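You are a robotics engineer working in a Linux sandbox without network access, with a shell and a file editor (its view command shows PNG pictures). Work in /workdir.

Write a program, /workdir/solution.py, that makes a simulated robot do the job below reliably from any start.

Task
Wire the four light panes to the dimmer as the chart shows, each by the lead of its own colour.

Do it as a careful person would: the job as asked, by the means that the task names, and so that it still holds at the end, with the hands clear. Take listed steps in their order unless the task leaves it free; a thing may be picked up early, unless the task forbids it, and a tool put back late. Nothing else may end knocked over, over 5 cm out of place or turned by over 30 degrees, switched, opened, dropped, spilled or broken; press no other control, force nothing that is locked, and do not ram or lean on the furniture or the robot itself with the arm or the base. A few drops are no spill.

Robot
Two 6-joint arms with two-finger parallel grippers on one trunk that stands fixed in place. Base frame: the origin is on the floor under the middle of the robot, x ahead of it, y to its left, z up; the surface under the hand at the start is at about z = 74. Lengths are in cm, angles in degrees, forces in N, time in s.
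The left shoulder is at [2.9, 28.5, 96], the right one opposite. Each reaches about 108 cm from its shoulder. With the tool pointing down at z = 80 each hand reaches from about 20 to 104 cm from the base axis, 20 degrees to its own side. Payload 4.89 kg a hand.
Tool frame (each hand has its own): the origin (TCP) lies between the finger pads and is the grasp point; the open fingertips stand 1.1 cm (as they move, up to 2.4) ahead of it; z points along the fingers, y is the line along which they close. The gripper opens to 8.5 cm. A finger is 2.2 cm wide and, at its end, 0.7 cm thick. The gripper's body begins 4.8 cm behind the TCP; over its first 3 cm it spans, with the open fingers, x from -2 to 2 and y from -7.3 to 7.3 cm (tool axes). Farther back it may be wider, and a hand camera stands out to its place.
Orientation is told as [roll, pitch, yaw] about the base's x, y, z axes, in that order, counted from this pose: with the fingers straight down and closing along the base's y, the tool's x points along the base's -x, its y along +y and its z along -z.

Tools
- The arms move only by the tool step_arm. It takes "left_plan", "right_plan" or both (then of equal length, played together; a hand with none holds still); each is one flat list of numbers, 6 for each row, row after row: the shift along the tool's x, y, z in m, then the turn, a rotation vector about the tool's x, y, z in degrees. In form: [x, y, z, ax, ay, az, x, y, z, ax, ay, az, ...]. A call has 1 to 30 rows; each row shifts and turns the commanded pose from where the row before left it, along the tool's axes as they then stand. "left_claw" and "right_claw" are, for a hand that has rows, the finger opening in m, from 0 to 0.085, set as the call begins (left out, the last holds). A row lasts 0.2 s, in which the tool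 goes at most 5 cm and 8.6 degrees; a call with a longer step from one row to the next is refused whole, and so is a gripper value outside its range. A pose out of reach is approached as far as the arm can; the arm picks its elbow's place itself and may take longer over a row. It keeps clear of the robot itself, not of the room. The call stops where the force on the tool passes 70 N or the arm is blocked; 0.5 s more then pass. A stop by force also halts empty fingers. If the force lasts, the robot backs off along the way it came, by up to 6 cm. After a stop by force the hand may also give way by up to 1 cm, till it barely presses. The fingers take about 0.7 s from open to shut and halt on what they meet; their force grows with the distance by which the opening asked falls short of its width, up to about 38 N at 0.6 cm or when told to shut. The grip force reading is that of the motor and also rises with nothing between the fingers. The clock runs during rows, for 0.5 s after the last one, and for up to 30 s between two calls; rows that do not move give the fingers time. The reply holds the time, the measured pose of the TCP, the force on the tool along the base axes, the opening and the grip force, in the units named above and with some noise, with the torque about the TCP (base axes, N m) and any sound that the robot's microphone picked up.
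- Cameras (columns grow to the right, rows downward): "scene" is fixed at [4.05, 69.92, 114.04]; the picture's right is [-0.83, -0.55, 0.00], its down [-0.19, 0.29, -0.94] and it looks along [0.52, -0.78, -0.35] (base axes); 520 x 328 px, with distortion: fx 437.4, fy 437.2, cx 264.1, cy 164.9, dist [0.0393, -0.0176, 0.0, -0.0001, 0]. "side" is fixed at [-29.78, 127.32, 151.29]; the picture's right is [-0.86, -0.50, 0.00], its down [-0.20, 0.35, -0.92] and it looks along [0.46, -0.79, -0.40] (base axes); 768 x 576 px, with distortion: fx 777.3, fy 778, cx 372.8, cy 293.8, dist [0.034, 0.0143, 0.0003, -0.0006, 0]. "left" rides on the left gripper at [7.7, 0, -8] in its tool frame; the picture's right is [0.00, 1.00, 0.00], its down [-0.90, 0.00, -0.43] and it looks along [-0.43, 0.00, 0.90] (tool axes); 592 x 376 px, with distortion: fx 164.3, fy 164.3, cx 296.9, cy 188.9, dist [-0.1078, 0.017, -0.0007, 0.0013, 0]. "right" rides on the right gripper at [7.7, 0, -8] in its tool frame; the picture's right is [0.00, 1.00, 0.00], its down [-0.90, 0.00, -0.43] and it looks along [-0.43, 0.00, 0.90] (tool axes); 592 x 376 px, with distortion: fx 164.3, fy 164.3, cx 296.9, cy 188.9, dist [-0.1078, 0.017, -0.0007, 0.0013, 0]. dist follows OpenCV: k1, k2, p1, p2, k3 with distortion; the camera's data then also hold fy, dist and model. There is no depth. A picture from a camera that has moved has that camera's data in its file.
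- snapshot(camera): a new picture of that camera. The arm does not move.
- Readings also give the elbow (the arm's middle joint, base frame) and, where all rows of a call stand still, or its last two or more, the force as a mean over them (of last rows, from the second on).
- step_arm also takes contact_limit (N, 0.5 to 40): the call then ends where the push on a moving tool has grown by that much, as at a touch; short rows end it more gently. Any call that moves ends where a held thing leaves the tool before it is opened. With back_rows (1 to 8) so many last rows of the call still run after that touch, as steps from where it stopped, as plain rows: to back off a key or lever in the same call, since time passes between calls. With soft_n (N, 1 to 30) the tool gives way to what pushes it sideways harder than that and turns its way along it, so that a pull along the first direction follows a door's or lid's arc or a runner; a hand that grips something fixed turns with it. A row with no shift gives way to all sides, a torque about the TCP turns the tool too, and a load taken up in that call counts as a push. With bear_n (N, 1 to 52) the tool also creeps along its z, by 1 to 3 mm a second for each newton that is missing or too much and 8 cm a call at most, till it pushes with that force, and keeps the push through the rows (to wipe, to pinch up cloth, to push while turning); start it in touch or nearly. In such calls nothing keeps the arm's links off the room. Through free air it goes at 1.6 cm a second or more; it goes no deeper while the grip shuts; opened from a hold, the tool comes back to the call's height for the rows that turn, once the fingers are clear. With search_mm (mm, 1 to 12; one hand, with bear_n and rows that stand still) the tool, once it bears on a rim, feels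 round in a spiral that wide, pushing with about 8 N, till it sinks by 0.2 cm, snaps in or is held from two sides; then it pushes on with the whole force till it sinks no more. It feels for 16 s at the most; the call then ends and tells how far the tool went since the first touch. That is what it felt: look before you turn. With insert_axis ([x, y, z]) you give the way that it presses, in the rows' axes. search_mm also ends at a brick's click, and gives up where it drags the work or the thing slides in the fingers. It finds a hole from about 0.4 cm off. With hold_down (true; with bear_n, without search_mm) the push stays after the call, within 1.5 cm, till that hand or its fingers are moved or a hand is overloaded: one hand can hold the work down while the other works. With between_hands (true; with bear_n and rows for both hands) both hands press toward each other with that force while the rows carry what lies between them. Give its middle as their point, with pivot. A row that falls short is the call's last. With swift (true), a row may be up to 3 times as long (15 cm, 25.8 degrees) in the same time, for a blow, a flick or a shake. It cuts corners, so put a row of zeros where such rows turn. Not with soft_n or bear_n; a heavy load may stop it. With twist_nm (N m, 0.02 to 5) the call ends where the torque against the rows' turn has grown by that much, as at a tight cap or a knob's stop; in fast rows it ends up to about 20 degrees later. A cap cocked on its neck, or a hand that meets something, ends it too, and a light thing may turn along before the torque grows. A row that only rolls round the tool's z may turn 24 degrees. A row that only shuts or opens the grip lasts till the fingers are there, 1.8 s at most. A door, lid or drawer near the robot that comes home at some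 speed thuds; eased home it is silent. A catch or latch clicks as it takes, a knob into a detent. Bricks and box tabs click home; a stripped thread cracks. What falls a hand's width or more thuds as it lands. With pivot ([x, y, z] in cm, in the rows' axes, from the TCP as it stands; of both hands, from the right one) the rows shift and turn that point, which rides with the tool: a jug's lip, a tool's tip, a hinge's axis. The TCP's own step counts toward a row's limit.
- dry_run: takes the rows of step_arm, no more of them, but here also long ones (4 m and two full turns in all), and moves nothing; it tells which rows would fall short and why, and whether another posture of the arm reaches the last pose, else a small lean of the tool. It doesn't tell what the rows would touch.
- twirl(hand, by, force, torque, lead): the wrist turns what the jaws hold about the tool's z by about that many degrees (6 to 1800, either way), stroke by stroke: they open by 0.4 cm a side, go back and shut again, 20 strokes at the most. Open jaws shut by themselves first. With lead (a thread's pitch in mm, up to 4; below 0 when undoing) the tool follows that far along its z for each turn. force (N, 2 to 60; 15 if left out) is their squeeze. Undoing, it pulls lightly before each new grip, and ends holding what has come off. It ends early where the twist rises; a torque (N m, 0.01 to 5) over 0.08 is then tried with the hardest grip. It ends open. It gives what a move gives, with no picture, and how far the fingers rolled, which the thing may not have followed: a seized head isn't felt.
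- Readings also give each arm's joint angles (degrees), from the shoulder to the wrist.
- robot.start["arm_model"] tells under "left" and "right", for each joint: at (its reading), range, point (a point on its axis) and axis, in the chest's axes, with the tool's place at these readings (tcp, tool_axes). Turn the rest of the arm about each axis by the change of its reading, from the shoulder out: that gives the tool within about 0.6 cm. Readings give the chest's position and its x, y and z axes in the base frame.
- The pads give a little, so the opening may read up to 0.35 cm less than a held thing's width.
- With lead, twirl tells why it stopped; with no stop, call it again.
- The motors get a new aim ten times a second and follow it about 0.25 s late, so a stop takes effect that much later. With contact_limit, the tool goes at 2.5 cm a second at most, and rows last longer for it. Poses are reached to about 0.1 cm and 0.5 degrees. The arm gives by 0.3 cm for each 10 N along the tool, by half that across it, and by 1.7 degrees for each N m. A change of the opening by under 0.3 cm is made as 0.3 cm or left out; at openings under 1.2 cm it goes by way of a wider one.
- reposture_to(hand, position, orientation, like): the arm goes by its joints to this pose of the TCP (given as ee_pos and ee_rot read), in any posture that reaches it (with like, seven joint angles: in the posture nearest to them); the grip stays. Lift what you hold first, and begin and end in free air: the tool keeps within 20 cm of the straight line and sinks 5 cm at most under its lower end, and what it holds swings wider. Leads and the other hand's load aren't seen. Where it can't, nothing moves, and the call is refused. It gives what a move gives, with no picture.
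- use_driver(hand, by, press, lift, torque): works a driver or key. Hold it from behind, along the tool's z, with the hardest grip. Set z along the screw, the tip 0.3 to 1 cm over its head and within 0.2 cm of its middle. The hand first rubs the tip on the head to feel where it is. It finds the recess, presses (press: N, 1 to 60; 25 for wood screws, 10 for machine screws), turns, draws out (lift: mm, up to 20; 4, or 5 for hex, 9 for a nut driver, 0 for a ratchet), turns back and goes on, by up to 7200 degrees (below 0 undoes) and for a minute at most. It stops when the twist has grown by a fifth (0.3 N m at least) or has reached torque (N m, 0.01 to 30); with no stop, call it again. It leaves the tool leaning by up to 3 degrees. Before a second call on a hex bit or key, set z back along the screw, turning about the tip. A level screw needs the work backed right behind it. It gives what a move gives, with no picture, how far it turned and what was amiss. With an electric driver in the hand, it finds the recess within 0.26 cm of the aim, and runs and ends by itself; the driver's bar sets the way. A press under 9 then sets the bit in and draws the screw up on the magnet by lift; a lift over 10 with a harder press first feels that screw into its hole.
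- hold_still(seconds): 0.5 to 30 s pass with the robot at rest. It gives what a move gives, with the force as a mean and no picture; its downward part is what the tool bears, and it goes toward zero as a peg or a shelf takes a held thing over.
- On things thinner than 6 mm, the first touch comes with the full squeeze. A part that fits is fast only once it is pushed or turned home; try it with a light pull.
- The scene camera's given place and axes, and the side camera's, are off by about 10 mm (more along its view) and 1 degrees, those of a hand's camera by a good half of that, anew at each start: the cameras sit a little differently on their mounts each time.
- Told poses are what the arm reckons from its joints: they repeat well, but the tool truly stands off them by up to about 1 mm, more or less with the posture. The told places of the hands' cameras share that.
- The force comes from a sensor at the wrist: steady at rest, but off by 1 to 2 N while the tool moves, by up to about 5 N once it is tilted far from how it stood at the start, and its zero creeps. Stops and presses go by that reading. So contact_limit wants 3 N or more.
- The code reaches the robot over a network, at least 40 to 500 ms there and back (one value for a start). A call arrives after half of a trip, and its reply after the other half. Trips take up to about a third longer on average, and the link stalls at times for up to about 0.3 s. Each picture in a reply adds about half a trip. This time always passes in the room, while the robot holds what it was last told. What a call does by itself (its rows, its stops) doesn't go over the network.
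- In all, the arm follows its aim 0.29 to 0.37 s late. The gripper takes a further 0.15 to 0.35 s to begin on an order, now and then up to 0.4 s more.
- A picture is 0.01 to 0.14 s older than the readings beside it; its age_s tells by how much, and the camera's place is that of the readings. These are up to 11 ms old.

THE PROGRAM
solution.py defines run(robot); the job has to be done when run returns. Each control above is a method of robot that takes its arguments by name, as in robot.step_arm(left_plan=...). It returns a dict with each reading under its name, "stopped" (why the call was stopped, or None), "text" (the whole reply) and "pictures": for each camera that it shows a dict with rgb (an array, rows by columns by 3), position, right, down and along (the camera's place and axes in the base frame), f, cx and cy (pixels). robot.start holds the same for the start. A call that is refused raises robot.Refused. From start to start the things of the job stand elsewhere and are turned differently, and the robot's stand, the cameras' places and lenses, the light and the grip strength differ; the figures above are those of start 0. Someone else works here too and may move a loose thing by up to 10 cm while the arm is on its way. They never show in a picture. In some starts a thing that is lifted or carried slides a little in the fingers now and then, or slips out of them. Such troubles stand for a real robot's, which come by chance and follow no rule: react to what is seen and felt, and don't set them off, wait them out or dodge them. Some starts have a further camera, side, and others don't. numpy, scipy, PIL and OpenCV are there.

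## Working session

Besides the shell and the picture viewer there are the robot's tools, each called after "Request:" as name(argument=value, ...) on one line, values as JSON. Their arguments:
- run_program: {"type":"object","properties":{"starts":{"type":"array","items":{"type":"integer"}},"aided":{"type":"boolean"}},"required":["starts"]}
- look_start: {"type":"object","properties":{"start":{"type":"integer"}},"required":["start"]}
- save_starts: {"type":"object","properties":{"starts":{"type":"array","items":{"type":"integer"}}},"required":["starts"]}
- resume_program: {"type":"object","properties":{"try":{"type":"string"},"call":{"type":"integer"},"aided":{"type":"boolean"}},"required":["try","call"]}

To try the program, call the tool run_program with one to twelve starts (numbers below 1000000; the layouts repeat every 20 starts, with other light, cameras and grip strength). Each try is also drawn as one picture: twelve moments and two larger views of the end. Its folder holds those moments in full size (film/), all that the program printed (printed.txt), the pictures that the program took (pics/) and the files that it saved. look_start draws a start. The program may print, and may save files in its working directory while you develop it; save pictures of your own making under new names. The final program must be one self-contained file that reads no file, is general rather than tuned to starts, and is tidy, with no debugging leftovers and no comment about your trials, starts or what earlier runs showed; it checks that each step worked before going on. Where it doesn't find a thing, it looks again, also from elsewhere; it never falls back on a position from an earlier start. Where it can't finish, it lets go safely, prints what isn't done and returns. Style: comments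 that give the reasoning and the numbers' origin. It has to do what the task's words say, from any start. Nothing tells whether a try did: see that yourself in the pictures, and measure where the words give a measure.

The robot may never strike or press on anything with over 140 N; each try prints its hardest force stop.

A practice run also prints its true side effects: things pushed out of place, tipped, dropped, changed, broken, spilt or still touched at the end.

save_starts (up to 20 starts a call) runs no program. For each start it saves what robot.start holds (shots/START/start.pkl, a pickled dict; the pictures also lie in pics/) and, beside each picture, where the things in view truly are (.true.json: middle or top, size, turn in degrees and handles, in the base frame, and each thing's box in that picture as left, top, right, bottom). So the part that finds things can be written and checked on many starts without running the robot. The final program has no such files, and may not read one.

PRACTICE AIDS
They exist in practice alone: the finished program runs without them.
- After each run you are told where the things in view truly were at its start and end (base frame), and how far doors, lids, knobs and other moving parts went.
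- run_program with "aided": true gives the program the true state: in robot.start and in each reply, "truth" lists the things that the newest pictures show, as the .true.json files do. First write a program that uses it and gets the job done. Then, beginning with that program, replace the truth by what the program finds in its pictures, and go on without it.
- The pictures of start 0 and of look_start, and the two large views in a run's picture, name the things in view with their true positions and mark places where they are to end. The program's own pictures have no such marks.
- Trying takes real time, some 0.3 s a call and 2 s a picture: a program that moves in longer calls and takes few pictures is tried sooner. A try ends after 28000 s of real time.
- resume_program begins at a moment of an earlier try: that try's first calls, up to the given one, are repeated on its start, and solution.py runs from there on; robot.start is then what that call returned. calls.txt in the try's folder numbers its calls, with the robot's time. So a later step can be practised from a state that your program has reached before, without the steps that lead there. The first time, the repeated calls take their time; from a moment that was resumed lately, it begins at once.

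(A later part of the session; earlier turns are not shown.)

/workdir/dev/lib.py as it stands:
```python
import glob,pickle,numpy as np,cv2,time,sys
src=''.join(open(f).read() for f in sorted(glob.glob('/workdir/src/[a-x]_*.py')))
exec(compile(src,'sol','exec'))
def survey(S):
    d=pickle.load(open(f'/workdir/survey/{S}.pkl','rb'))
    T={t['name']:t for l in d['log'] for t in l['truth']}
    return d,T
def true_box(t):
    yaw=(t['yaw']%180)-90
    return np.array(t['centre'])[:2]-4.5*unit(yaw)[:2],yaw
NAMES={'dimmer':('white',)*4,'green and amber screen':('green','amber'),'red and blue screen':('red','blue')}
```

```bash
cd /workdir && head -c 29000 src/h_job.py
```

```text
# ---------------------------------------------------------------- the job

FEW_CORDS = 1.2     # less cord than this (cm) under the fingers is only blur from nearby

# Where the pin is tried (left, up). The hole takes it from 0.2 cm off, so steps of 0.27 leave no gaps;
# up and down come first, as that is how a plug shifts between the pads.
PROBES = [(0, 0), (0, 0.27), (0, -0.27), (0, 0.54), (0.23, 0.14), (-0.23, -0.14), (-0.23, 0.14), (0.23, -0.14), (0, -0.54)]

# From where the table is pictured (x, distance from the middle, height); the later ones when a plug is not found.
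OVERVIEWS = [(47, 14, 24), (38, 9, 22), (50, 26, 28), (55, 9, 28), (38, 26, 26)]


class Job(Rig):
    def __init__(self, robot):
        super().__init__(robot)
        self.wanted = []        # (box, socket index, colour) for all eight sockets
        self.doubtful = []      # (box, socket index) where a plug sits that may not be latched
        self.views = []         # the latest pictures: two of the boxes' fronts, then two from above
        self.held = None        # the grasp, while a plug is in a hand
        self.holder = None      # the hand that presses on a box
        self.snagged = False    # whether a cord has held that hand back
        self.tried = []         # the grasps that did not end in a socket, so that they are not simply repeated
        self.covered = set()    # the colours of which a plug looked clear from afar but not from near
        self.nearest = np.inf   # the least x at which a plug has been seen: the table reaches that far
        self.setbacks = collections.Counter()       # failed steps, by the lead's colour

    # ---- looking

    def station(self, hand, x, y, z, pitch=0):
        """A pose on this hand's side of the dimmer (before that is found: of the robot's middle)."""
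        middle = self.boxes[0].middle[1] if self.boxes else 0.0
        return Pose([x, middle + self.arms[hand].side * y, TABLE_Z + z], [0, pitch, 0])

    def look_with_both(self, x, y, z, pitch=0):
        """Both hands go to like places on their own sides and take a picture."""
        # The hand that is farther over to the other side makes way first.
        for hand in sorted(HANDS, key=lambda hand: self.arms[hand].side * (self.pose(hand).place - self.station(hand, x, y, z).place)[1]):
            # Near its shoulder a hand cannot tip as far forward, and near a box it has to stay higher.
            goals = [self.station(hand, x, y, z + higher, pitch * share) for higher in (0, 5, 10) for share in (1.0, 0.8, 0.6)]
            self.travel(hand, next((goal for goal in goals if self.room(hand, goal, 8.5) > 1.0), goals[0]), 8.5)
        return [self.look(hand) for hand in HANDS]

    def park(self, hand):
        self.travel(hand, self.arms[hand].parked, 0.0)

    def survey(self):
        """Find the boxes, calibrate both cameras on their rings, and read the chart."""
        self.move({hand: [self.pose(hand).at_height(max(self.pose(hand).place[2], OVER_SCREENS_Z + 3))] for hand in HANDS})
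        self.look_with_both(44, 14, 28)     # a camera's first picture tells it the table's colour
        for x, y in ((41, 14), (36, 20), (44, 14), (32, 14)):
            self.boxes = []
            views = self.look_with_both(x, y, 17, -40)
            self.boxes = find_boxes(views) or []
            if self.boxes and self.calibrate(views):
                break
        else:
            raise Trouble("the dimmer and the screens were not found")
        for hand, x, y, z in (("left", 46, 14, 32), ("right", 46, 14, 32), ("left", 52, 0, 36), ("right", 38, 0, 40)):
            self.park(other_hand(hand))
            self.travel(hand, self.station(hand, x, y, z, -70))
            order = read_chart(self.look(hand), self.boxes[0])
            if order:
                break
        else:
            raise Trouble("the chart could not be read")
        self.wanted = [(self.boxes[0], index, colour) for index, colour in enumerate(order)]
        self.wanted += [(box, index, colour) for box in self.boxes[1:] for index, colour in enumerate(box.kinds)]

    def calibrate(self, views):
        """A camera's told mount is off by up to a centimetre. The rings stand still, so seeing them with
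        the hand turned several ways shows that error. Tells whether the pictures then agree."""
        for hand in HANDS:
            self.park(other_hand(hand))
            for pitch, turn, distance, sight in ((-40, 0, 18, 30), (-40, -35, 20, 30), (-40, 35, 20, 30),
                                                 (-58, 0, 20, 22), (-15, 0, 19, 35)):
                pose = viewing_pose(self.boxes[0].middle, [0, pitch, turn * self.arms[hand].side], distance, sight)
                if self.room(hand, pose, 8.5) > 1.0:
                    self.travel(hand, pose, 8.5)
                    views = views + [self.look(hand)]
        mounts = [camera.mount for camera in self.cameras.values()]
        for reach in (2.0, 0.6):    # first within the uncalibrated error, short of the next ring; then close by
            sightings = sight_rings(views, self.boxes, reach)
            if len(sightings) < 24:
                return False
            misses = adjust(sightings, self.boxes, mounts)
        seen = {(box, index) for _, box, index, _ in sightings}
        return len(seen) == 8 and np.percentile(misses, 80) < 1.0

    def follow_box(self, box, views):
        """Bring a box's pose up to date, as it may have been moved. Tells whether it was seen."""
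        score, found = max((search_box(view, box.kinds, box.plugged, box.middle) for view in views),
                           key=lambda result: result[0])
        if score > CLEAR_BOX and (np.linalg.norm(found.middle - box.middle) > 1.5 or abs(found.yaw - box.yaw) > 12):
            box.middle, box.yaw = found.middle, found.yaw
        sightings = sight_rings(views, [box], 1.5)
        if sightings:
            adjust(sightings, [box], yaw_doubt=3.0)
        return bool(sightings) or (len(box.plugged) == len(box.kinds) and score > CLEAR_BOX)

    def look_over(self, overview):
        """Picture the boxes and the table, and check what is in each socket."""
        self.views = self.look_with_both(self.boxes[0].middle[0] - 16, 14, 17, -40)
        for box in self.boxes:
            self.follow_box(box, self.views)
        self.views += self.look_with_both(*overview)
        self.doubtful = []
        for box, index, colour in self.wanted:
            views = [view for view in self.views if view.shows(view.project(box.at(-2.0, box.offsets[index])))]
            if not (views and plug_in_socket(views, box, index, colour)):
                if index in box.plugged and self.ring_shows(box, index):
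                    del box.plugged[index]
            elif stands_out(self.views[2:], box, index, colour) or not (index in box.plugged or self.ring_shows(box, index)):
                box.plugged[index] = colour
                self.doubtful.append((box, index))

    def ring_shows(self, box, index):
        return any(match_ring(view, box.kinds[index], box.socket(index), box.yaw, 1.0) is not None for view in self.views)

    # ---- choosing

    def open_sockets(self, colour=None):
        return [(box, index) for box, index, wanted in self.wanted if index not in box.plugged and colour in (None, wanted)]

    def pairings(self, plugs, sockets):
        """Each of a lead's loose plugs with its socket. A lead lies as a U; its left end has to go to
        the socket on the left, or the cord gets a loop and is then barely long enough."""
        if len(plugs) == 2:
            left = unit(plugs[0].heading + 90) + unit(plugs[1].heading + 90)
            plugs = sorted(plugs, key=lambda plug: plug.middle @ left)
            sockets = sorted(sockets, key=lambda socket: socket[0].socket(socket[1])[1])
        return zip(plugs, sockets)

    def grasp_for(self, plug, socket):
        """The square grasp for that socket if the plug lies free; else one that serves to lay it free, or None."""
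        square, choices = None, []
        if socket:
            cords = Cords(self.views, self.boxes, plug.middle, 7.0, plug)
            square, choices = square_grasp(self.arms, self.boxes, plug, socket), body_grasps(cords, plug)
            in_the_way = max(cords.under(plug.middle + 0.2 * unit(plug.heading), plug.heading, 1.7, OPENING / 2 + 0.7))
            if square and in_the_way < FEW_CORDS and not any(map(square.is_like, self.tried)):
                return square
        choices = [*choices, *cord_grasps(Cords(self.views, self.boxes, plug.middle, 13.0), plug)]
        return cheapest_grasp(self.arms, self.boxes, choices, self.tried) or square

    def choose(self, least_score):
        """The next grasp, or None if no plug is seen that can be taken. Where a lead has too few plugs in
        plain view, what fits a plug by more than `least_score` is taken for a covered one."""
        choices = []
        for colour in COLOURS:
            sockets = self.open_sockets(colour)
            plugs = loose_plugs(self.views[2:], colour, self.boxes) if sockets else []
            clear = [plug for plug in plugs if plug.score > (SURE_PLUG if colour in self.covered else CLEAR_PLUG)][:len(sockets)]
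            covered = [(plug, None) for plug in plugs[len(clear):][:2] if plug.score > least_score and len(clear) < len(sockets)]
            self.nearest = min([self.nearest] + [plug.middle[0] for plug in clear])
            for plug, socket in [*self.pairings(clear, sockets), *covered]:
                # Plugs near the boxes go first, before seated leads come to lie over them. A lead's end for the
                # screen goes before its other end, which opens the U; once begun, the lead is finished, and a
                # plug that has been laid free is taken at once. A lead that has given trouble waits.
                rank = 3 * self.setbacks[colour] - plug.middle[0] / 2 - 3 * (len(sockets) == 1)
                if socket:
                    rank -= 3 * (not socket[0].is_dimmer)
                    rank -= 10 * any(last.plug.colour == colour and not last.socket for last in self.tried[-1:])
                choices.append((rank + (0 if socket else 10 * (1 - plug.score)), plug, socket))
        grasps = (self.grasp_for(plug, socket) for _, plug, socket in sorted(choices, key=lambda choice: choice[0]))
        return next(filter(None, grasps), None)

    def free_spots(self, grasp):
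        """Poses in which to lay the held plug down, the best first: near the hand, on bare table well clear of
        the boxes, within the lead's length, and turned so that the plug can then be taken squarely."""
        here, colour = self.pose(grasp.hand), grasp.plug.colour
        cords = Cords(self.views, self.boxes, here.place, 22.0, None if grasp.by_cord else grasp.plug)
        seated = [box.socket(index) for box, index, wanted in self.wanted if wanted == colour and index in box.plugged]
        choices = []
        for dx, dy, turn in itertools.product(np.arange(-18, 19, 2.0), np.arange(-18, 19, 2.0), (0, 40, -40, 80, -80)):
            turned = here.angles[2] + turn - grasp.pose.angles[2]
            pose = Pose(here.at_height(grasp.pose.place[2]).place + [dx, dy, 0], grasp.pose.angles + [0, 0, turned])
            to_plug = Rotation.from_euler("z", turned, degrees=True).apply(grasp.plug.middle - grasp.pose.place)
            plug, shift = Plug(colour, pose.place + to_plug, grasp.plug.heading + turned, 1.0), pose.place - grasp.pose.place
            clear = min((box.middle - plug.middle) @ unit(box.yaw) for box in self.boxes
                        if box.is_dimmer or abs((plug.middle - box.middle) @ unit(box.yaw + 90)) < box.width / 2 + 7)
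            # A cord can only pull, so then the hand has to go ahead of the plug, by more than the slack.
            follows = not grasp.by_cord or (shift @ unit(plug.heading) < -5 and shift @ unit(grasp.plug.heading) < 0)
            if follows and clear > 10 and plug.middle[0] > self.nearest and abs((plug.middle - self.boxes[0].middle)[1]) < 30 \
                    and all(np.linalg.norm(plug.middle - socket) < 38 for socket in seated):
                cost = np.hypot(dx, dy) / 8 + abs(turn) / 40 + max(cords.under(plug.middle, plug.heading, 4.0, 3.5)) / 2
                choices.append((cost, plug, pose))
        for _, plug, pose in sorted(choices, key=lambda choice: choice[0]):
            if room_for_grasp(self.arms, grasp.hand, self.boxes, pose, grasp.opening) > 0.5 \
                    and all(square_grasp(self.arms, self.boxes, plug, socket) for socket in self.open_sockets(colour)):
                yield pose

    # ---- handling a plug

    def take(self, grasp):
        """Look at the plug again on the way down, as it may have been moved, and shut the fingers on it."""
        hand = grasp.hand
        self.tried.append(grasp)
        self.park(other_hand(hand))
        self.travel(hand, grasp.pose.shifted(8.5 * UP), grasp.opening)
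        if grasp.by_cord:
            self.covered.discard(grasp.plug.colour)
        else:
            grasp = self.aim(grasp)
        if grasp.socket:
            self.move({hand: [grasp.pose.shifted(4 * UP)]}, rest=1, contact_limit=6)
            grasp = self.aim(grasp)
        above = grasp.pose.shifted(0.8 * UP)
        if self.move({hand: [above]}, rest=1, contact_limit=6):
            raise Trouble("something is in the way of the fingers")
        self.settle(hand, above)
        if self.move({hand: [grasp.pose]}, step=0.2, contact_limit=4):
            if not self.pose(hand).is_near(grasp.pose, 0.35):
                raise Trouble("the fingers did not get down to the plug")
            # A fingertip stands on a cord, and would pinch it against the table in shutting.
            self.move({hand: [self.pose(hand).shifted(0.15 * UP)]}, rest=1)
        self.shut_on(grasp)

    def aim(self, grasp):
        """The grasp again, from a new picture of its plug."""
        view, old = self.look(grasp.hand), grasp.plug
        plug = fit_plug(view, old.colour, old.middle, old.heading + np.arange(-12, 12.1, 1.5), 0.8, 0.05)
        if plug.score < CLEAR_PLUG:
            self.covered.add(plug.colour)
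            raise Trouble("the plug is covered, or not where it was")
        if not grasp.socket:
            return Grasp(plug, grasp.hand, grasp.pose.shifted(plug.middle - old.middle), grasp.opening, grasp.gaps)
        again = square_grasp(self.arms, self.boxes, plug, grasp.socket)
        if again is None or abs(again.pose.angles[2] - grasp.pose.angles[2]) > 45:
            raise Trouble("the plug cannot be taken squarely after all")
        return again

    def shut_on(self, grasp):
        """Shut the fingers, and open them again if they meet nothing, or a cord along with the plug."""
        self.grip(grasp.hand, 0.0)
        gap = self.gap(grasp.hand)
        if not grasp.gaps[0] < gap < grasp.gaps[1]:
            self.grip(grasp.hand, grasp.opening)
            raise Trouble(f"the fingers shut to {gap} cm, which is not the plug's width")
        self.held, self.snagged = grasp, False

    def carry(self, hand, goal):
        """Travel with a plug, and give way if a cord pulls: 6 N would drag a box. Tilting the hand changes the
        force reading too, by 1 N in 9 degrees, so the way is cut into pieces that turn it no more than that."""
        route, steps, first = self.route(hand, goal, 0.0), [self.pose(hand)], 0
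        if route is None:
            raise Trouble(f"the {hand} hand has no free way")
        for pose in route:
            steps += steps[-1].towards(pose, 2.0)
        for last, pose in enumerate(steps):
            if pose is steps[-1] or np.linalg.norm((pose.angles - steps[first].angles) * [1, 1, 0.25]) > 7:
                if self.move({hand: steps[first + 1:last + 1]}, contact_limit=4.5):
                    reached = min(range(first, last + 1), key=lambda k: np.linalg.norm(steps[k].place - self.pose(hand).place))
                    self.move({hand: steps[max(0, reached - 3):reached][::-1]})
                    self.snagged = True
                    raise Trouble("a cord holds the hand back")
                first = last
        if self.gap(hand) < self.held.gaps[0] / 2:
            raise Trouble("the plug slipped out")

    def put_down(self):
        """Lay the held plug on a free spot; if a cord does not let it get there, then right here or where it came from."""
        grasp, hand = self.held, self.held.hand
        free = [] if self.snagged else list(itertools.islice(self.free_spots(grasp), 1))
        for spot in [*free, None, grasp.pose]:
            here = self.pose(hand)
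            spot = spot or Pose([*here.place[:2], grasp.pose.place[2]], [*grasp.pose.angles[:2], here.angles[2]])
            if self.gap(hand) > grasp.gaps[0] / 2 and spot.place[0] > min(self.nearest, grasp.pose.place[0]) - 2:
                try:
                    self.carry(hand, spot.shifted(1.2 * UP))
                except Trouble:
                    continue
                self.move({hand: [spot.shifted(0.1 * UP)]}, step=0.2, contact_limit=4)
                break
        self.held = None
        self.grip(hand, max(grasp.opening, self.gap(hand) + 1.0))

    # ---- plugging in

    def face_socket(self, box, index, distance):
        """Pictures of the socket by the hand that holds the plug, one after the other. The hand tips forward,
        which brings the box out from behind the fingers, and stands aside, or the cord would hide the ring."""
        hand = self.held.hand
        for aside in self.arms[hand].side * np.array([2.5, -2.5, 6.0]):
            for pitch, turn in itertools.product((-30, -20, -42), (0, 25, -25)):
                pose = viewing_pose(box.socket(index), [0, pitch, box.yaw + turn], distance, aside=aside)
                if self.room(hand, pose, OPENING) > 0.8 and self.route(hand, pose, 0.0):
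                    self.carry(hand, pose)
                    yield self.look(hand)
                    break

    def hold_box(self, box, index):
        """The other hand presses the box onto the table with its shut fingertips, and leaves the push on.
        Gives the roll that keeps the plugging hand clear of it."""
        hand = plugging_hand(box, index)
        hold = best_hold(self.arms, self.boxes, box, index, hand)
        if hold is None:
            raise Trouble("there is no room to hold the box")
        holder, (pose, roll) = other_hand(hand), hold
        self.travel(holder, pose.at_height(max(pose.place[2] + 3, TRAVEL_Z)), 0.0)
        self.holder = holder
        if self.move({holder: [pose.shifted(0.8 * UP)]}, contact_limit=6) \
                or not self.move({holder: [pose.shifted(-0.6 * UP)]}, step=0.2, contact_limit=4):
            raise Trouble("the box's top is not where it was expected")
        self.move({holder: []}, rest=5, bear_n=HOLD_FORCE, hold_down=True, insert_axis=(-pose.axes[2]).tolist())
        if self.force(holder)[2] < 0.7 * HOLD_FORCE:
            raise Trouble("the hold did not build up")
        return roll

    def release_box(self):
        holder, self.holder = self.holder, None
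        self.move({holder: [self.pose(holder).shifted(4.5 * UP)]}, step=1.5)

    def depth(self, box):
        """How deep the held plug's pin is behind the box's front."""
        pose = self.pose(self.held.hand)
        return (pose.place + pose.axes @ [-PIN_REACH, 0.0, PLUG_DROP] - box.middle) @ unit(box.yaw)

    def find_hole(self, box, index, roll):
        """Feel for the socket with the held plug's pin, and leave the pin part way in."""
        hand = self.held.hand
        self.carry(hand, plugging_pose(box, index, -0.8, roll))
        for left, up in PROBES:
            ready = plugging_pose(box, index, -0.5, roll).shifted(left * unit(box.yaw + 90) + up * UP)
            self.move({hand: [ready]}, step=0.5, contact_limit=12)
            self.settle(hand, ready)
            # A pin slides in with up to 7 N; on the box's front the push rises at once.
            self.move({hand: [ready.shifted(1.5 * unit(box.yaw))]}, step=0.12, contact_limit=11)
            if self.gap(hand) < self.held.gaps[0] / 2:
                raise Trouble("the plug slipped out")
            if self.depth(box) > 0.45:
                return
            self.move({hand: [ready]}, step=0.5)
        raise Trouble("the pin did not find the socket")

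    def push_home(self, box, index):
        """Push the plug on until its latch is heard, then let go with both hands. It latches at about 15 N
        and a held box may slip from 20 N on, so the push grows in small steps."""
        hand, inward = self.held.hand, unit(box.yaw)
        stopped = None
        while not self.heard("snap"):
            push = -self.force(hand) @ inward
            if stopped or push > 23 or self.depth(box) > PIN_LENGTH + 0.6:
                self.move({hand: []}, rest=5)       # the latch may still be creeping over
                if self.heard("snap"):
                    break
                # The first move only takes the bend out of the arm.
                self.move({hand: [self.pose(hand).shifted(-1.2 * inward)]}, step=0.2)
                self.move({hand: [self.pose(hand).shifted(-(self.depth(box) + 1.8) * inward)]}, step=0.3)
                raise Trouble("the plug did not latch")
            # Giving way to the side, by half of what the arm bends, keeps the pin from binding.
            aside = 0.008 * (self.force(hand) + push * inward)
            stopped = self.move({hand: [self.pose(hand).shifted(0.17 * inward + aside)]}, step=0.1, rest=1)
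        box.plugged[index], self.held = self.held.plug.colour, None
        self.grip(hand, OPENING)
        self.move({hand: [self.pose(hand).shifted(-2.5 * self.pose(hand).axes[:, 2])]}, step=1.0)
        self.release_box()
        self.move({hand: [self.pose(hand).shifted(2.3 * UP - 3 * inward)]})

    def plug_in(self, box, index):
        """Bring the held plug to its socket, have the other hand hold the box, and plug it in."""
        # With the camera 26 cm off, the hand is still clear of a box that has been moved 10 cm towards it.
        if not any(self.follow_box(box, [view]) for view in self.face_socket(box, index, 26.0)):
            raise Trouble("the socket is not in view")
        roll = self.hold_box(box, index)
        # Only now does the box stand as it will for the push.
        for view in self.face_socket(box, index, 19.5):
            sightings = sight_rings([view], [box], 1.2)
            if any(seen == index for _, _, seen, _ in sightings):
                adjust(sightings, [box], yaw_doubt=1.5)
                break
        self.find_hole(box, index, roll)
        self.push_home(box, index)

    def press_again(self, box, index):
        """Take a plug where it hangs in its socket, and latch it."""
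        hand, colour = plugging_hand(box, index), box.plugged.pop(index)
        self.park(hand)
        roll = self.hold_box(box, index)
        pose = plugging_pose(box, index, PIN_LENGTH - 0.9, roll)      # it stands out by 0.4 cm to its whole pin
        self.travel(hand, pose.shifted(-3 * pose.axes[:, 2]), OPENING)
        if self.move({hand: [pose]}, step=0.5, contact_limit=6):
            raise Trouble("something is in the way of the fingers")
        below = box.at(-12.0, box.offsets[index], PLUG_RADIUS - SOCKET_HEIGHT)      # where to lay it if it has to come out
        self.shut_on(Grasp(Plug(colour, below, box.yaw, 1.0), hand, Pose([*below[:2], GRASP_Z], [0, 0, box.yaw])))
        self.push_home(box, index)

    # ---- the whole

    def let_go(self):
        """Free the box and lay down the plug, whichever is in hand, and lift the fingers clear."""
        if self.holder:
            self.release_box()
        if self.held:
            self.park(other_hand(self.held.hand))
            self.put_down()
        for hand in HANDS:
            if self.pose(hand).place[2] < TRAVEL_Z - 1:
                self.move({hand: [self.pose(hand).at_height(TRAVEL_Z)]})

    def wire(self):
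        """Look, do the next thing, and look again, until every plug is seen in its socket."""
        misses = 0      # looks in a row that showed no plug to take
        for _ in range(60):
            colour = None
            try:
                self.let_go()
                self.look_over(OVERVIEWS[misses % len(OVERVIEWS)])
                if self.doubtful:
                    self.press_again(*self.doubtful[0])
                    continue
                if not self.open_sockets():
                    return
                grasp = self.choose(0.6 if misses < 2 else 0.0)
                misses = 0 if grasp else misses + 1
                if grasp is None:
                    raise Trouble("no plug was found that can be taken")
                colour = grasp.plug.colour
                self.take(grasp)
                if grasp.socket:
                    self.plug_in(*grasp.socket)
                    self.tried.remove(grasp)
            except Trouble:
                self.setbacks[colour] += 1
                if sum(self.setbacks.values()) > 15:
                    raise
        raise Trouble("the leads could not be laid free")

    def stand_clear(self):
        """Let go of everything and take both hands up and away, as far as that can be done safely."""
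        hands = sorted(HANDS, key=lambda hand: self.arms[hand].side * self.pose(hand).place[1])
        for step in [self.let_go] + [functools.partial(self.park, hand) for hand in hands]:
            try:
                step()
            except Trouble as trouble:
                print("While standing clear:", trouble)

    def report(self):
        undone = [f"the {colour} lead in " + (f"dimmer socket {index + 1}" if box.is_dimmer else "its pane's socket")
                  for box, index, colour in self.wanted if index not in box.plugged or (box, index) in self.doubtful]
        if not self.wanted:
            print("Not done: nothing has been wired.")
        else:
            print("Not done: " + "; ".join(undone) + "." if undone else "All four panes are wired as the chart shows.")


def run(robot):
    job = Job(robot)
    try:
        job.survey()
        job.wire()
    except Trouble as trouble:
        print("Giving up:", trouble)
    job.stand_clear()
    job.report()
```

```bash
cd /workdir && cat src/f_rig.py && cat src/c_rings.py && cat dev/dbg.py dev/t10.py dev/rp.py
```

```text
# ---------------------------------------------------------------- moving

class Trouble(Exception):
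    """A step did not work."""


class Rig:
    """The robot, with what is known of the room that it has to keep clear of."""

    def __init__(self, robot):
        self.robot, self.reading = robot, robot.start
        self.arms = {hand: Arm(hand, robot.start) for hand in HANDS}
        self.cameras = {hand: Camera() for hand in HANDS}
        self.boxes = []

    def pose(self, hand):
        roll, pitch, yaw = self.reading[hand + "_ee_rot"]
        joints = self.reading[hand + "_joint angles"]
        # The first and last joints make the yaw; the two arms are mirror images.
        yaw += 360 * round((self.arms[hand].side * (joints[-1] - joints[0]) - yaw) / 360)
        return Pose(self.reading[hand + "_ee_pos"], [roll, pitch, yaw])

    def gap(self, hand):
        return self.reading[hand + "_finger_gap"]

    def force(self, hand):
        return np.array(self.reading[hand + "_contact_force"])

    def heard(self, sound):
        return any(line.startswith("heard") and sound in line for line in self.reading["text"].splitlines())

    def look(self, hand):
        return View(self.robot.snapshot(camera=hand)["pictures"][hand], self.cameras[hand])

    def move(self, routes, opening=None, step=4.0, rest=0, **options):
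        """Take each hand named straight through its list of poses, then rest for some rows.
        Gives why the robot stopped early, or None."""
        paths = {}
        for hand, route in routes.items():
            paths[hand] = [self.pose(hand)]
            for pose in route:
                paths[hand] += paths[hand][-1].towards(pose, step)
        count = max(map(len, paths.values())) - 1 + rest
        for first in range(0, count, 30):
            orders = dict(options)
            parts = {hand: (path + path[-1:] * count)[first:min(first + 30, count) + 1] for hand, path in paths.items()}
            for hand, part in parts.items():
                orders[hand + "_plan"] = [value for a, b in zip(part, part[1:]) for value in a.row_to(b)]
                if opening is not None:
                    orders[hand + "_claw"] = opening / 100
            try:
                self.reading = self.robot.step_arm(**orders)
            except self.robot.Refused as refusal:
                raise Trouble(f"a move was refused: {refusal}") from refusal
            if self.reading["stopped"]:
                return self.reading["stopped"]
            # A load bends the arm by up to 2 cm; more than that means that it could not follow.
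            if not all(self.pose(hand).is_near(part[-1], 3.0) for hand, part in parts.items()):
                return "the arm fell short"
        return None

    def grip(self, hand, opening):
        # One row at rest lasts until the fingers are there.
        self.move({hand: []}, opening, rest=1)

    def settle(self, hand, pose):
        """A long move may miss by two millimetres, a short one by half a millimetre."""
        if np.linalg.norm(self.pose(hand).place - pose.place) > 0.1:
            self.move({hand: [pose]}, rest=1, contact_limit=8)

    def room(self, hand, pose, opening, other=None):
        """The room left round an arm at this pose, with the other arm's balls as given or as it stands."""
        balls = self.arms[hand].balls(pose, opening)
        if balls is None:
            return -np.inf
        if other is None:
            mate = other_hand(hand)
            other = self.arms[mate].balls(self.pose(mate), self.gap(mate))
        return min(room_to_boxes(balls, self.boxes), np.inf if other is None else room_between(balls, other) - 0.3)

    def route(self, hand, goal, opening):
        """A way to the goal that stays above the leads and clear of the boxes and the other arm, or None.
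        The first that is about as roomy as its ends is taken, failing that the roomiest."""
        start = self.pose(hand)
        opening = max(opening, self.gap(hand))
        if self.room(hand, goal, opening) < 0:
            return None
        best = (0.1, None)
        for height, back in ((TRAVEL_Z, 0), (TRAVEL_Z, 7), (TRAVEL_Z + 6, 7), (OVER_SCREENS_Z, 0), (OVER_SCREENS_Z, 9),
                             (OVER_SCREENS_Z, -6), (TRAVEL_Z, 16), (OVER_SCREENS_Z + 10, 12)):
            first, last = (pose.at_height(max(pose.place[2], height)) for pose in (start, goal))
            route = [first, first.shifted([-back, 0, 0]), last.shifted([-back, 0, 0]), last, goal]
            route = [b for a, b in zip([start] + route, route) if np.linalg.norm(b.place - a.place) > 0.01 or b is goal]
            steps = [start] + [pose for a, b in zip([start] + route, route) for pose in a.towards(b, 2.0)]
            # The arm may stand a hair beyond the limits that plans keep to; that must not hold it there.
            rooms = list(itertools.dropwhile(np.isinf, (self.room(hand, pose, opening) for pose in steps)))
            if min(rooms) >= min(1.2, rooms[0], rooms[-1]) - 0.3:
                return route
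            best = max(best, (min(rooms), route), key=lambda choice: choice[0])
        return best[1]

    def travel(self, hand, goal, opening=None, **options):
        """Go to the goal by a free way and come to rest there."""
        route = self.route(hand, goal, opening or 0.0)
        if route is None:
            raise Trouble(f"the {hand} hand has no free way")
        stopped = self.move({hand: route}, opening, rest=1, **options)
        if stopped or not self.pose(hand).is_near(goal, 1.0):
            raise Trouble(f"the {hand} hand did not arrive: {stopped}")


def other_hand(hand):
    return HANDS[1 - HANDS.index(hand)]


# ---------------------------------------------------------------- the dimmer and the screens

CLEAR_BOX = 0.3     # a box in plain view scores 0.4 to 0.85 in the search, anything else under 0.3


class Box:
    """The dimmer or a screen. `middle` lies on its front between the sockets, `yaw` is the way
    in which plugs go in, and `kinds` are its rings from the robot's left to its right."""

    def __init__(self, kinds, middle, yaw):
        self.kinds, self.middle, self.yaw = kinds, np.array(middle, float), yaw
        self.is_dimmer = len(kinds) == 4
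        self.width = DIMMER_WIDTH if self.is_dimmer else SCREEN_WIDTH
        pitch = DIMMER_PITCH if self.is_dimmer else SCREEN_PITCH
        self.offsets = pitch * ((len(kinds) - 1) / 2 - np.arange(len(kinds)))
        self.plugged = {}       # socket index -> colour of the plug in it

    def at(self, behind, left, up=0.0):
        """A point told from the middle of the front."""
        return self.middle + behind * unit(self.yaw) + left * unit(self.yaw + 90) + up * UP

    def socket(self, index):
        return self.at(0.0, self.offsets[index])


def ring_radii(kind):
    """A ring's inner and outer radius."""
    return (0.55, 0.85) if kind == "white" else (0.55, 1.05)


def ring_image(view, kind):
    """An image in which rings of this kind stand out from the front that they are printed on."""
    if kind == "white":
        return view.feature(kind)
    # The wood is of nearly the hue of red and amber, so a soft measure of likeness is used here.
    hue, usual = COLOURS[kind]
    chroma = view.chroma() * np.exp(-1j * np.radians(hue))
    return ((chroma.real - np.abs(chroma.imag)) / usual).astype(np.float32)


def socket_map(view, kind, plug, xs, ys):
    """For each place (x, y) at the sockets' height: how clearly a socket that faces the robot shows
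    there, by its ring or, if `plug` names a colour, by the plug in it."""
    x, y = np.meshgrid(xs, ys, indexing="ij")
    centres = np.stack([x, y, np.full_like(x, TABLE_Z + SOCKET_HEIGHT)], -1)
    # Over a ring's width the projection is as good as linear.
    middle = view.project(centres)
    across = view.project(centres + [0.0, 1.0, 0.0]) - middle
    upward = view.project(centres + UP) - middle
    if plug:
        body = [view.sample(view.feature(plug), view.project(centres - [out, 0.0, 0.0]) + aside * across)
                for out, aside in itertools.product((0.6, 1.3, 2.0), (-0.3, 0.3))]
        clear = 0.4 * np.sort(body, axis=0)[1]      # 0.4 is a usual ring's contrast
    else:
        image = ring_image(view, kind)
        inner, outer = ring_radii(kind)
        contrasts = []
        for angle in np.radians(np.arange(0, 360, 30)):
            spoke = np.cos(angle) * across + np.sin(angle) * upward
            on, inside, outside = (view.sample(image, middle + radius * spoke)
                                   for radius in ((inner + outer) / 2, 0.3 * inner, outer + 0.4))
            contrasts.append(on - np.maximum(inside, outside))
        clear = np.sort(contrasts, axis=0)[2:6].mean(0)     # a cord may hide a spoke or two
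    whole = view.shows(middle + 1.3 * upward, View.FREE_ROWS + 10) & view.shows(middle - 1.3 * upward)
    return np.where(whole, np.maximum(clear, 0), 0).astype(np.float32)


def match_ring(view, kind, centre, yaw, reach):
    """The pixel of the empty ring within `reach` of `centre`, or None."""
    step = 0.04
    inner, outer = ring_radii(kind)
    half = int((outer + 0.35) / step)
    radius = step * np.hypot(*np.mgrid[-half:half + 1, -half:half + 1])
    pixel = np.linalg.norm(centre - view.place) / view.picture["f"]
    template = cv2.GaussianBlur(((radius > inner) & (radius < outer)).astype(np.float32), (0, 0), 0.7 * pixel / step)
    n = half + int(reach / step)
    down, aside = step * np.mgrid[-n:n + 1, -n:n + 1]
    pixels = view.project(centre + aside[..., None] * unit(yaw + 90) - down[..., None] * UP)
    fit = cv2.matchTemplate(view.sample(ring_image(view, kind), pixels), template, cv2.TM_CCOEFF_NORMED)
    i, j = np.unravel_index(np.argmax(fit), fit.shape)
    whole = view.shows(pixels[i:i + 2 * half + 1:half, j:j + 2 * half + 1:half], View.FREE_ROWS + 15).all()
    if fit[i, j] < 0.7 or not whole or not (0 < i < len(fit) - 1 and 0 < j < len(fit) - 1):
        return None
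    di, dj = ((a - c) / (2 * (a - 2 * b + c)) for a, b, c in (fit[i - 1:i + 2, j], fit[i, j - 1:j + 2]))
    return view.project(centre + step * ((j + dj + half - n) * unit(yaw + 90) - (i + di + half - n) * UP))


def search_box(view, kinds, plugged=None, near=None, maps=None):
    """The best fitting pose of a box with these rings and plugs, as (score, Box). With `near`, a point,
    only 13 cm round it are searched: nobody moves a thing by more than 10. `maps` keeps the work done."""
    dx, dy = 0.25, 0.12     # the view is less sharp in depth
    xs, ys = np.arange(38.0, 78.0, dx), np.arange(-52.0, 52.0, dy)
    maps = {} if maps is None else maps
    box = Box(kinds, [0, 0, TABLE_Z + SOCKET_HEIGHT], 0.0)
    keys = [(kind, (plugged or {}).get(index)) for index, kind in enumerate(kinds)]
    for key in set(keys) - set(maps):
        # The root evens out strong and faint rings; widening the peaks allows for the camera's error.
        maps[key] = cv2.GaussianBlur(cv2.dilate(np.sqrt(socket_map(view, *key, xs, ys)), np.ones((3, 5))), (0, 0), 1.0)
    allowed = 1.0 if near is None else np.hypot(xs[:, None] - near[0], ys[None, :] - near[1]) < 13
    best = (0.0, None)
    for yaw, scale in itertools.product(np.arange(-44, 45, 2.0), (0.94, 1.0, 1.06)):
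        shifted = []
        for key, offset in zip(keys, box.offsets):
            x, y, _ = scale * offset * unit(yaw + 90)
            shift = np.float32([[1, 0, -y / dy], [0, 1, -x / dx]])
            shifted.append(cv2.warpAffine(maps[key], shift, (len(ys), len(xs)), flags=cv2.INTER_NEAREST))
        score = (0.7 * np.min(shifted, axis=0) + 0.3 * np.mean(shifted, axis=0)) * allowed
        i, j = np.unravel_index(np.argmax(score), score.shape)
        if score[i, j] > best[0]:
            best = (float(score[i, j]), Box(kinds, [xs[i], ys[j], box.middle[2]], float(yaw)))
    return best


def find_boxes(views):
    """The dimmer and the two screens, whichever colours share a screen; None if one is not seen clearly."""
    maps = [{} for _ in views]

    def best_of(orders):
        return max((search_box(view, kinds, maps=done) for kinds in orders for view, done in zip(views, maps)),
                   key=lambda found: found[0])

    screens = {pair: best_of([pair, pair[::-1]]) for pair in itertools.combinations(COLOURS, 2)}
    choices = [[screens[a], screens[b]] for a, b in itertools.combinations(screens, 2) if not set(a) & set(b)]
    found = [best_of([("white",) * 4])] + max(choices, key=lambda two: two[0][0] + two[1][0])
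    return [box for _, box in found] if min(score for score, _ in found) > CLEAR_BOX else None


def sight_rings(views, boxes, reach):
    """All the empty rings that these views show near their expected places: (view, box, index, pixel)."""
    sightings = []
    for view, box in itertools.product(views, boxes):
        for index, kind in enumerate(box.kinds):
            to_camera = view.place - box.socket(index)
            distance = np.linalg.norm(to_camera)
            # Rings that are far off or seen at a glancing angle are only a few pixels across.
            if index not in box.plugged and distance < 45 and -to_camera @ unit(box.yaw) > 0.4 * distance:
                pixel = match_ring(view, kind, box.socket(index), box.yaw, reach)
                if pixel is not None:
                    sightings.append((view, box, index, pixel))
    return sightings


def adjust(sightings, boxes, mounts=(), yaw_doubt=20.0):
    """Fit the boxes' poses, and these camera mounts, to the sightings. Gives the misses in pixels."""
    def place(values):
        for k, box in enumerate(boxes):
            box.middle, box.yaw = values[4 * k:4 * k + 3].copy(), values[4 * k + 3]
        for k, mount in enumerate(mounts):
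            mount[:] = values[4 * len(boxes) + 6 * k:][:6]

    def misses():
        return np.array([view.project(box.socket(index)) - pixel for view, box, index, pixel in sightings])

    def residuals(values):
        place(values)
        miss = misses() / 0.3       # rings are matched to about 0.3 pixels; outliers count for less
        miss /= (1 + (miss ** 2).sum(1, keepdims=True) / 9) ** 0.25
        return np.concatenate([miss.ravel(), (values - expected) / doubt])

    start = np.concatenate([[*box.middle, box.yaw] for box in boxes] + list(mounts))
    expected = np.concatenate([[*box.middle[:2], TABLE_Z + SOCKET_HEIGHT, box.yaw] for box in boxes]
                              + [np.zeros(6)] * len(mounts))
    doubt = np.array([5.0, 5.0, 0.07, yaw_doubt] * len(boxes) + [0.6] * 6 * len(mounts))
    place(least_squares(residuals, start, x_scale=doubt).x)
    return np.linalg.norm(misses(), axis=1)


# ======== dev overlay (never part of the final program)
import time as _time, pickle as _pickle
_f=lambda a,n=2:'['+','.join(f'{v:.{n}f}' for v in np.ravel(a))+']'
_LOG=open('log.txt','w')
def log(*a): print(*a,file=_LOG,flush=True)
class _Spy:
    def __init__(s,r): s.r=r; s.start=r.start; s.Refused=r.Refused; s.n=0; s.truth=[]; s.truths={}; s.snaps=[]; s.t0=_time.time()
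    def snapshot(s,**k):
        x=s.r.snapshot(**k); s.n+=1; s.truth=x.get('truth',[]); s.truths[s.n]=s.truth; s.snaps.append(s.n); log(f'  #{s.n} snap',k['camera']); return x
    def step_arm(s,**k):
        x=s.r.step_arm(**k); s.n+=1
        hs=[h for h in HANDS if h+'_plan' in k]; hold=[f"{h[0]}F{_f(x[h+'_contact_force'],0)}" for h in HANDS if h not in hs and x[h+'_contact_force'][2]>15]
        o={a.replace('contact_limit','cl'):(np.round(b,3).tolist() if not isinstance(b,bool) else b) for a,b in k.items() if 'plan' not in a}
        extra=[l for l in x['text'].splitlines() if l.startswith('heard') or ':' not in l]
        log(f"  #{s.n} t{x['t']:.0f}/{_time.time()-s.t0:.0f}",*[f"{h[0].upper()} {len(k[h+'_plan'])//6}r {_f(x[h+'_ee_pos'])} {_f(x[h+'_ee_rot'],1)} F{_f(x[h+'_contact_force'],1)} g{x[h+'_finger_gap']}" for h in hs],o or '',('STOP '+x['stopped'].replace('stopped in row','row').replace('the force on the tool changed by as much as was asked','limit').split(';')[0][:90]) if x['stopped'] else '',*extra,*hold)
        return x
    def __getattr__(s,a): return getattr(s.r,a)
def _d(x):
    if isinstance(x,Grasp): return f"Grasp({x.hand} {x.plug.colour} {_f(x.plug.middle[:2])} h{x.plug.heading:.0f} s{x.plug.score:.2f} to={(x.socket[0].kinds[0],x.socket[1]) if x.socket else None} {_f(x.pose.place)} {_f(x.pose.angles,0)} o{x.opening:.1f}{' CORD' if x.by_cord else ''})"
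    if isinstance(x,Box): return f"Box({x.kinds[0]} {_f(x.middle)} {x.yaw:.1f} {list(x.plugged)})"
    if isinstance(x,Pose): return f"{_f(x.place)}{_f(x.angles,0)}"
    if isinstance(x,(tuple,list)): return '('+' '.join(map(_d,x))+')'
    if isinstance(x,View): return 'V'
    if isinstance(x,Plug): return f'Plug({x.colour} {_f(x.middle)} h{x.heading:.0f} s{x.score:.2f})'
    if isinstance(x,float): return f'{x:.2f}'
    return str(x)
_LOOKS=[]
def _trace(name):
    f=getattr(Job,name,None)
    if f is None: return
    def g(self,*a,**k):
        if name not in ('follow_box','pairings','aim','choose','carry','grasp_for'): log('>',name,_d(a))
        try: r=f(self,*a,**k)
        except Trouble as e:
            log('! TROUBLE in',name,':',e)
            if not getattr(e,'told',0): e.told=1; print(f'#{self.robot.n} {name}: {e}'.replace('stopped in row','row').replace('the force on the tool changed by as much as was asked','limit').split(';')[0][:100])
            raise
        if name=='pairings':
            r=list(r)
            if r: log('<',name,_d([(p,s[0].kinds[0],s[1]) for p,s in r]))
        elif name=='look_over':
            _LOOKS.append(([(len(self.robot.snaps)-4+k,self.robot.snaps[k-4],v.camera.mount.copy(),v.camera.white) for k,v in enumerate(self.views)],[(b.kinds,b.middle.copy(),b.yaw,dict(b.plugged)) for b in self.boxes],[(t['name'],t.get('centre')) for n in self.robot.snaps[-4:] for t in self.robot.truths[n]]))
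            _pickle.dump(_LOOKS,open('looks.pkl','wb'))
            if self.doubtful: print('#',self.robot.n,'doubtful',_d(self.doubtful))
        elif r is not None or name=='choose': log('<',name,_d(r),_d(a[0]) if name in('follow_box','grasp_for') else '')
        return r
    setattr(Job,name,g)
for _n in 'calibrate follow_box choose take hold_box find_hole push_home press_again plug_in put_down aim pairings carry look_over grasp_for'.split(): _trace(_n)
_run=run
def run(robot):
    spy=_Spy(robot)
    _run(spy)
    print('calls',spy.n,'real',round(_time.time()-spy.t0))
# t10.py run:call ... : shows what would be chosen at these looks
exec(open('/workdir/dev/mock.py').read().split("if __name__")[0]); exec(open('/workdir/dev/rp.py').read().split('\n',2)[2])
tiles=[]
for a in sys.argv[1:]:
    run,call=a.split(':'); S=int(run.split('start')[1])%20
    views,boxes,*_=min(looks(run),key=lambda l:abs(l[0][3].call-int(call)))
    J=Mock(survey(S)[0]['start']); J.boxes=boxes; J.views=views; J.nearest=29
    J.wanted=[(boxes[0],i,c) for i,c in enumerate(['red','green','blue','amber'])]+[(b,i,c) for b in boxes[1:] for i,c in enumerate(b.kinds)]
    xs=np.arange(22,62,.12); ys=np.arange(-36,36,.12); X,Y=np.meshgrid(xs,ys,indexing='ij'); P=np.stack([X,Y,0*X+74.4],-1)
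    im=np.where((Y>0)[...,None],views[2].sample(views[2].rgb,views[2].project(P)),views[3].sample(views[3].rgb,views[3].project(P)))[...,::-1].clip(0,255).astype(np.uint8).copy()
    px=lambda p:(int((p[1]+36)/.12),int((p[0]-22)/.12))
    def rect(p,yaw,l,w,col): cv2.polylines(im,[np.array([px(p+a*l*unit(yaw)+b*w*unit(yaw+90)) for a,b in((-1,-1),(1,-1),(1,1),(-1,1))])],True,col,1)
    t=time.time(); txt=''
    for c in COLOURS:
        so=J.open_sockets(c)
        if not so: continue
        pl=loose_plugs(views[2:],c,boxes)[:3]; txt+=' '+c[0]+':'+','.join(f'{p.score:.2f}' for p in pl)
        for k,p in enumerate(pl):
            if p.score<.55 or (k>=len(so) and pl[len(so)-1].score>.9): continue
            cv2.putText(im,f'{p.score*100:.0f}',px(p.middle+[-1.5,-1,0]),0,.35,(0,0,0),1); cv2.circle(im,px(p.middle),2,(255,255,255),-1)
            g=J.grasp_for(p,so[0] if p.score>.9 else None)
            if g:
                rect(g.tips,g.pose.angles[2],1.1,g.opening/2+.7,(0,0,0) if g.socket else (255,0,255))
                if not g.socket:
                    J.P[g.hand]=g.pose; sp=next(J.free_spots(g),None)
                    if sp: cv2.arrowedLine(im,px(g.tips),px(sp.place),(255,255,0),1); rect(sp.place,sp.angles[2],1.1,.6,(255,255,0))
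                    else: txt+=' NOSPOT'
            else: txt+=' NOGRASP'
    print(a,views[3].call,txt,round(time.time()-t,1)); cv2.putText(im,a,(3,12),0,.45,(0,255,255),1); tiles.append(im)
tiles+=[tiles[0]*0]*(len(tiles)%2)
cv2.imwrite('/tmp/a.png',np.vstack([np.hstack(tiles[i:i+2]) for i in range(0,len(tiles),2)]))
# rebuilds calibrated views of a run from its pictures
exec(open('/workdir/dev/lib.py').read())
import json,os,re
def pic(f):
    j=json.load(open(f[:-4]+'.json')); j['rgb']=cv2.imread(f)[...,::-1].copy(); return j
def load_run(run):
    fs=[f for f in sorted(glob.glob(f'/workdir/runs/{run}/pics/*.png')) if not os.path.basename(f).startswith('000') and ('left' in f or 'right' in f)]
    calls=[int(m.group(1)) for m in re.finditer(r'#(\d+) snap',open(f'/workdir/runs/{run}/log.txt').read())]
    assert len(calls)==len(fs),(len(calls),len(fs))
    cams={h:Camera() for h in HANDS}
    V=[View(pic(f),cams['left' if 'left' in f else 'right']) for f in fs]
    for v,c,f in zip(V,calls,fs): v.call=c; v.file=f
    L=open(f'/workdir/runs/{run}/log.txt').read()
    n=len(re.findall(r'#\d+ snap',L[:L.index('< calibrate True')]))
    boxes=find_boxes(V[2:4]); 
    for reach in (2.0,.6): adjust(sight_rings(V[2:n],boxes,reach),boxes,[c.mount for c in cams.values()])
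    # look_overs
    out=[]
    for m in re.finditer(r'#(\d+) snap left\n  #\d+ snap right\n((?:< follow_box.*\n){3})(?:.*\n){2}  #(\d+) snap left',L):
        a,b=int(m.group(1)),int(m.group(3)); bs=[]
        for bx,l in zip(boxes,m.group(2).splitlines()):
            g=re.search(r'Box\((\w+) \[(.*?)\] (\S+) \[(.*)\]',l); k=[x for x in boxes if x.kinds[0]==g.group(1)][0]
            B=Box(k.kinds,eval(g.group(2)),float(g.group(3)))
            for i in eval('['+g.group(4)+']'): B.plugged[i]=['red','green','blue','amber'][i] if B.is_dimmer else B.kinds[i]
            bs.append(B)
        out.append(([v for v in V if v.call in (a,a+1,b,b+1)],bs))
    return out
def looks(run):
    for vs,bs,*rest in pickle.load(open(f'/workdir/runs/{run}/looks.pkl','rb')):
        views=[]
        for f,call,mount,white in vs:
            if isinstance(f,int): f=[g for g in sorted(glob.glob(f'/workdir/runs/{run}/pics/*.png')) if not os.path.basename(g).startswith('000') and ('left' in g or 'right' in g)][f]
            c=Camera(); c.mount[:]=mount; c.white=white; v=View(pic(f),c); v.call=call; views.append(v)
        boxes=[]
        for k,m,y,pl in bs: b=Box(k,m,y); b.plugged=dict(pl); boxes.append(b)
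        yield (views,boxes,*rest)
```

```bash
cd /workdir && cat dev/pic.py dev/ctx.sh dev/mock.py dev/ed.py; ls runs | tail -30; ls runs/016_start1 | head
```

```text
# pic.py run scale cols call...: tiles the pictures of these calls (upper part), enlarged
import sys,re,glob,os,cv2,numpy as np
run=sys.argv[1]; sc=float(sys.argv[2]); cols=int(sys.argv[3])
fs=[f for f in sorted(glob.glob(f'/workdir/runs/{run}/pics/*.png')) if not os.path.basename(f).startswith('000') and ('left' in f or 'right' in f)]
calls=[int(m.group(1)) for m in re.finditer(r'#(\d+) snap',open(f'/workdir/runs/{run}/log.txt').read())]
assert len(fs)==len(calls),(len(fs),len(calls))
T=[]
for a in sys.argv[4:]:
    c=int(a.rstrip('c')); k=int(np.argmin(np.abs(np.array(calls)-c))); im=cv2.imread(fs[k])
    im=cv2.resize(im[100:250,197:397],None,fx=sc*2.96,fy=sc*2.96*260/444,interpolation=cv2.INTER_CUBIC) if a.endswith('cc') else cv2.resize(im[95:225,149:445],None,fx=2*sc,fy=2*sc,interpolation=cv2.INTER_CUBIC) if a.endswith('c') else cv2.resize(im[:260],None,fx=sc,fy=sc,interpolation=cv2.INTER_CUBIC)
    cv2.putText(im,f'#{calls[k]}',(3,14),0,.5,(0,255,255),1); T.append(im)
T+=[T[0]*0]*(-len(T)%cols)
cv2.imwrite('/tmp/a.png',np.vstack([np.hstack(T[i:i+cols]) for i in range(0,len(T),cols)]))
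#!/bin/bash
# ctx.sh run call [before] [after]
f=runs/$1/log.txt; n=$(grep -n "^  #$2 " $f | head -1 | cut -d: -f1); b=${3:-6}; a=${4:-2}
sed -n "$((n-b>1?n-b:1)),$((n+a))p" $f | sed -e 's/stopped in row/row/; s/the force on the tool changed by as much as was asked.\{0,8\}/limit/; s/contact_limit/cl/; s/0.022000000000000002/.022/' | cut -c1-210; echo
from lib import *
C=pickle.load(open('/workdir/dev/cal.pkl','rb'))
class Mock(Job):
    """kinematic stand-in: moves always succeed"""
    def __init__(s,start):
        class R: pass
        r=R(); r.start=start; super().__init__(r)
        s.P={h:Rig.pose(s,h) for h in HANDS}; s.G={h:8.5 for h in HANDS}; s.minroom=9; s.trace=[]
    def pose(s,h): return s.P[h]
    def gap(s,h): return s.G[h]
    def force(s,h): return np.array([0,0,45.])
    def heard(s,x): return x=='snap'
    def look(s,h): return None
    def move(s,routes,opening=None,step=4,rest=0,**o):
        for h,r in routes.items():
            if opening is not None: s.G[h]=opening
            if r: s.P[h]=r[-1]; s.trace.append((h,len(r)))
        if o.get('contact_limit')==4 and s.holder==h: s.P[h]=s.P[h].shifted(.6*UP); return 'touch'
if __name__=='__main__':
  for S in map(int,sys.argv[1:]) if sys.argv[1:] else range(20):
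    d,T=survey(S); M,bs=C[S]; t0=time.time(); out=f'{S:2d}'
    J=Mock(d['start']); J.boxes=boxes=[Box(*b) for b in bs]
    for b in boxes:
        for i in range(len(b.kinds)):
            for bb in boxes: bb.plugged={k:'red' for k in range(len(bb.kinds)) if not(bb is b and k==i)}
            hand=plugging_hand(b,i); st='over'
            try:
                J.P={h:J.station(h,47,14,24,0) for h in HANDS}; J.G={h:8.5 for h in HANDS}; J.holder=None
                st='park'; J.park(other_hand(hand))
                J.P[hand]=Pose([40,0,GRASP_Z],[0,0,-80]); J.G[hand]=1.08; J.held=Grasp(Plug('red',np.zeros(3),0,1),hand,J.P[hand])
                st='face26'; next(J.face_socket(b,i,26.0))
                st='hold'; roll=J.hold_box(b,i); hp=J.P[other_hand(hand)]; n=J.trace[-3][1]
                st='face19'; next(J.face_socket(b,i,19.5))
                st='carry'; J.carry(hand,plugging_pose(b,i,-.8,roll))
                J.P[hand]=plugging_pose(b,i,1.4,roll); r=J.room(hand,J.P[hand],1.1,J.arms[other_hand(hand)].balls(hp,0)); 
                st='push'; J.push_home(b,i)
                st='after'; J.look_with_both(boxes[0].middle[0]-16,14,17,-40); J.look_with_both(*OVERVIEWS[0])
                out+=f' ok{n}'+('R' if roll else '')
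            except (Trouble,StopIteration) as e: out+=f' [{b.kinds[0]}{i} {st} {e}]'
    print(out,round(time.time()-t0),flush=True)
def sub(p,*pairs):
    p='/workdir/src/'+p; s=open(p).read()
    for a,b in pairs:
        assert s.count(a)==1,(p,a,s.count(a))
        s=s.replace(a,b)
    open(p,'w').write(s)
def between(p,a,b,new):
    p='/workdir/src/'+p; s=open(p).read()
    assert s.count(a)==1,(p,a,s.count(a))
    i=s.index(a); j=s.index(b,i) if b else len(s)
    open(p,'w').write(s[:i]+new+s[j:])
007_start12
007_start13
007_start14
007_start15
007_start16
007_start17
007_start18
007_start19
008_start0
009_start0
010_start0
011_start0
011_start1
011_start2
011_start3
012_start2
013_start0
014_start0
015_start1
015_start2
015_start3
015_start5
015_start6
015_start7
016_start1
016_start2
016_start3
016_start5
016_start6
016_start7
calls.txt
film
film.png
log.txt
looks.pkl
pics
printed.txt
solution.py
```

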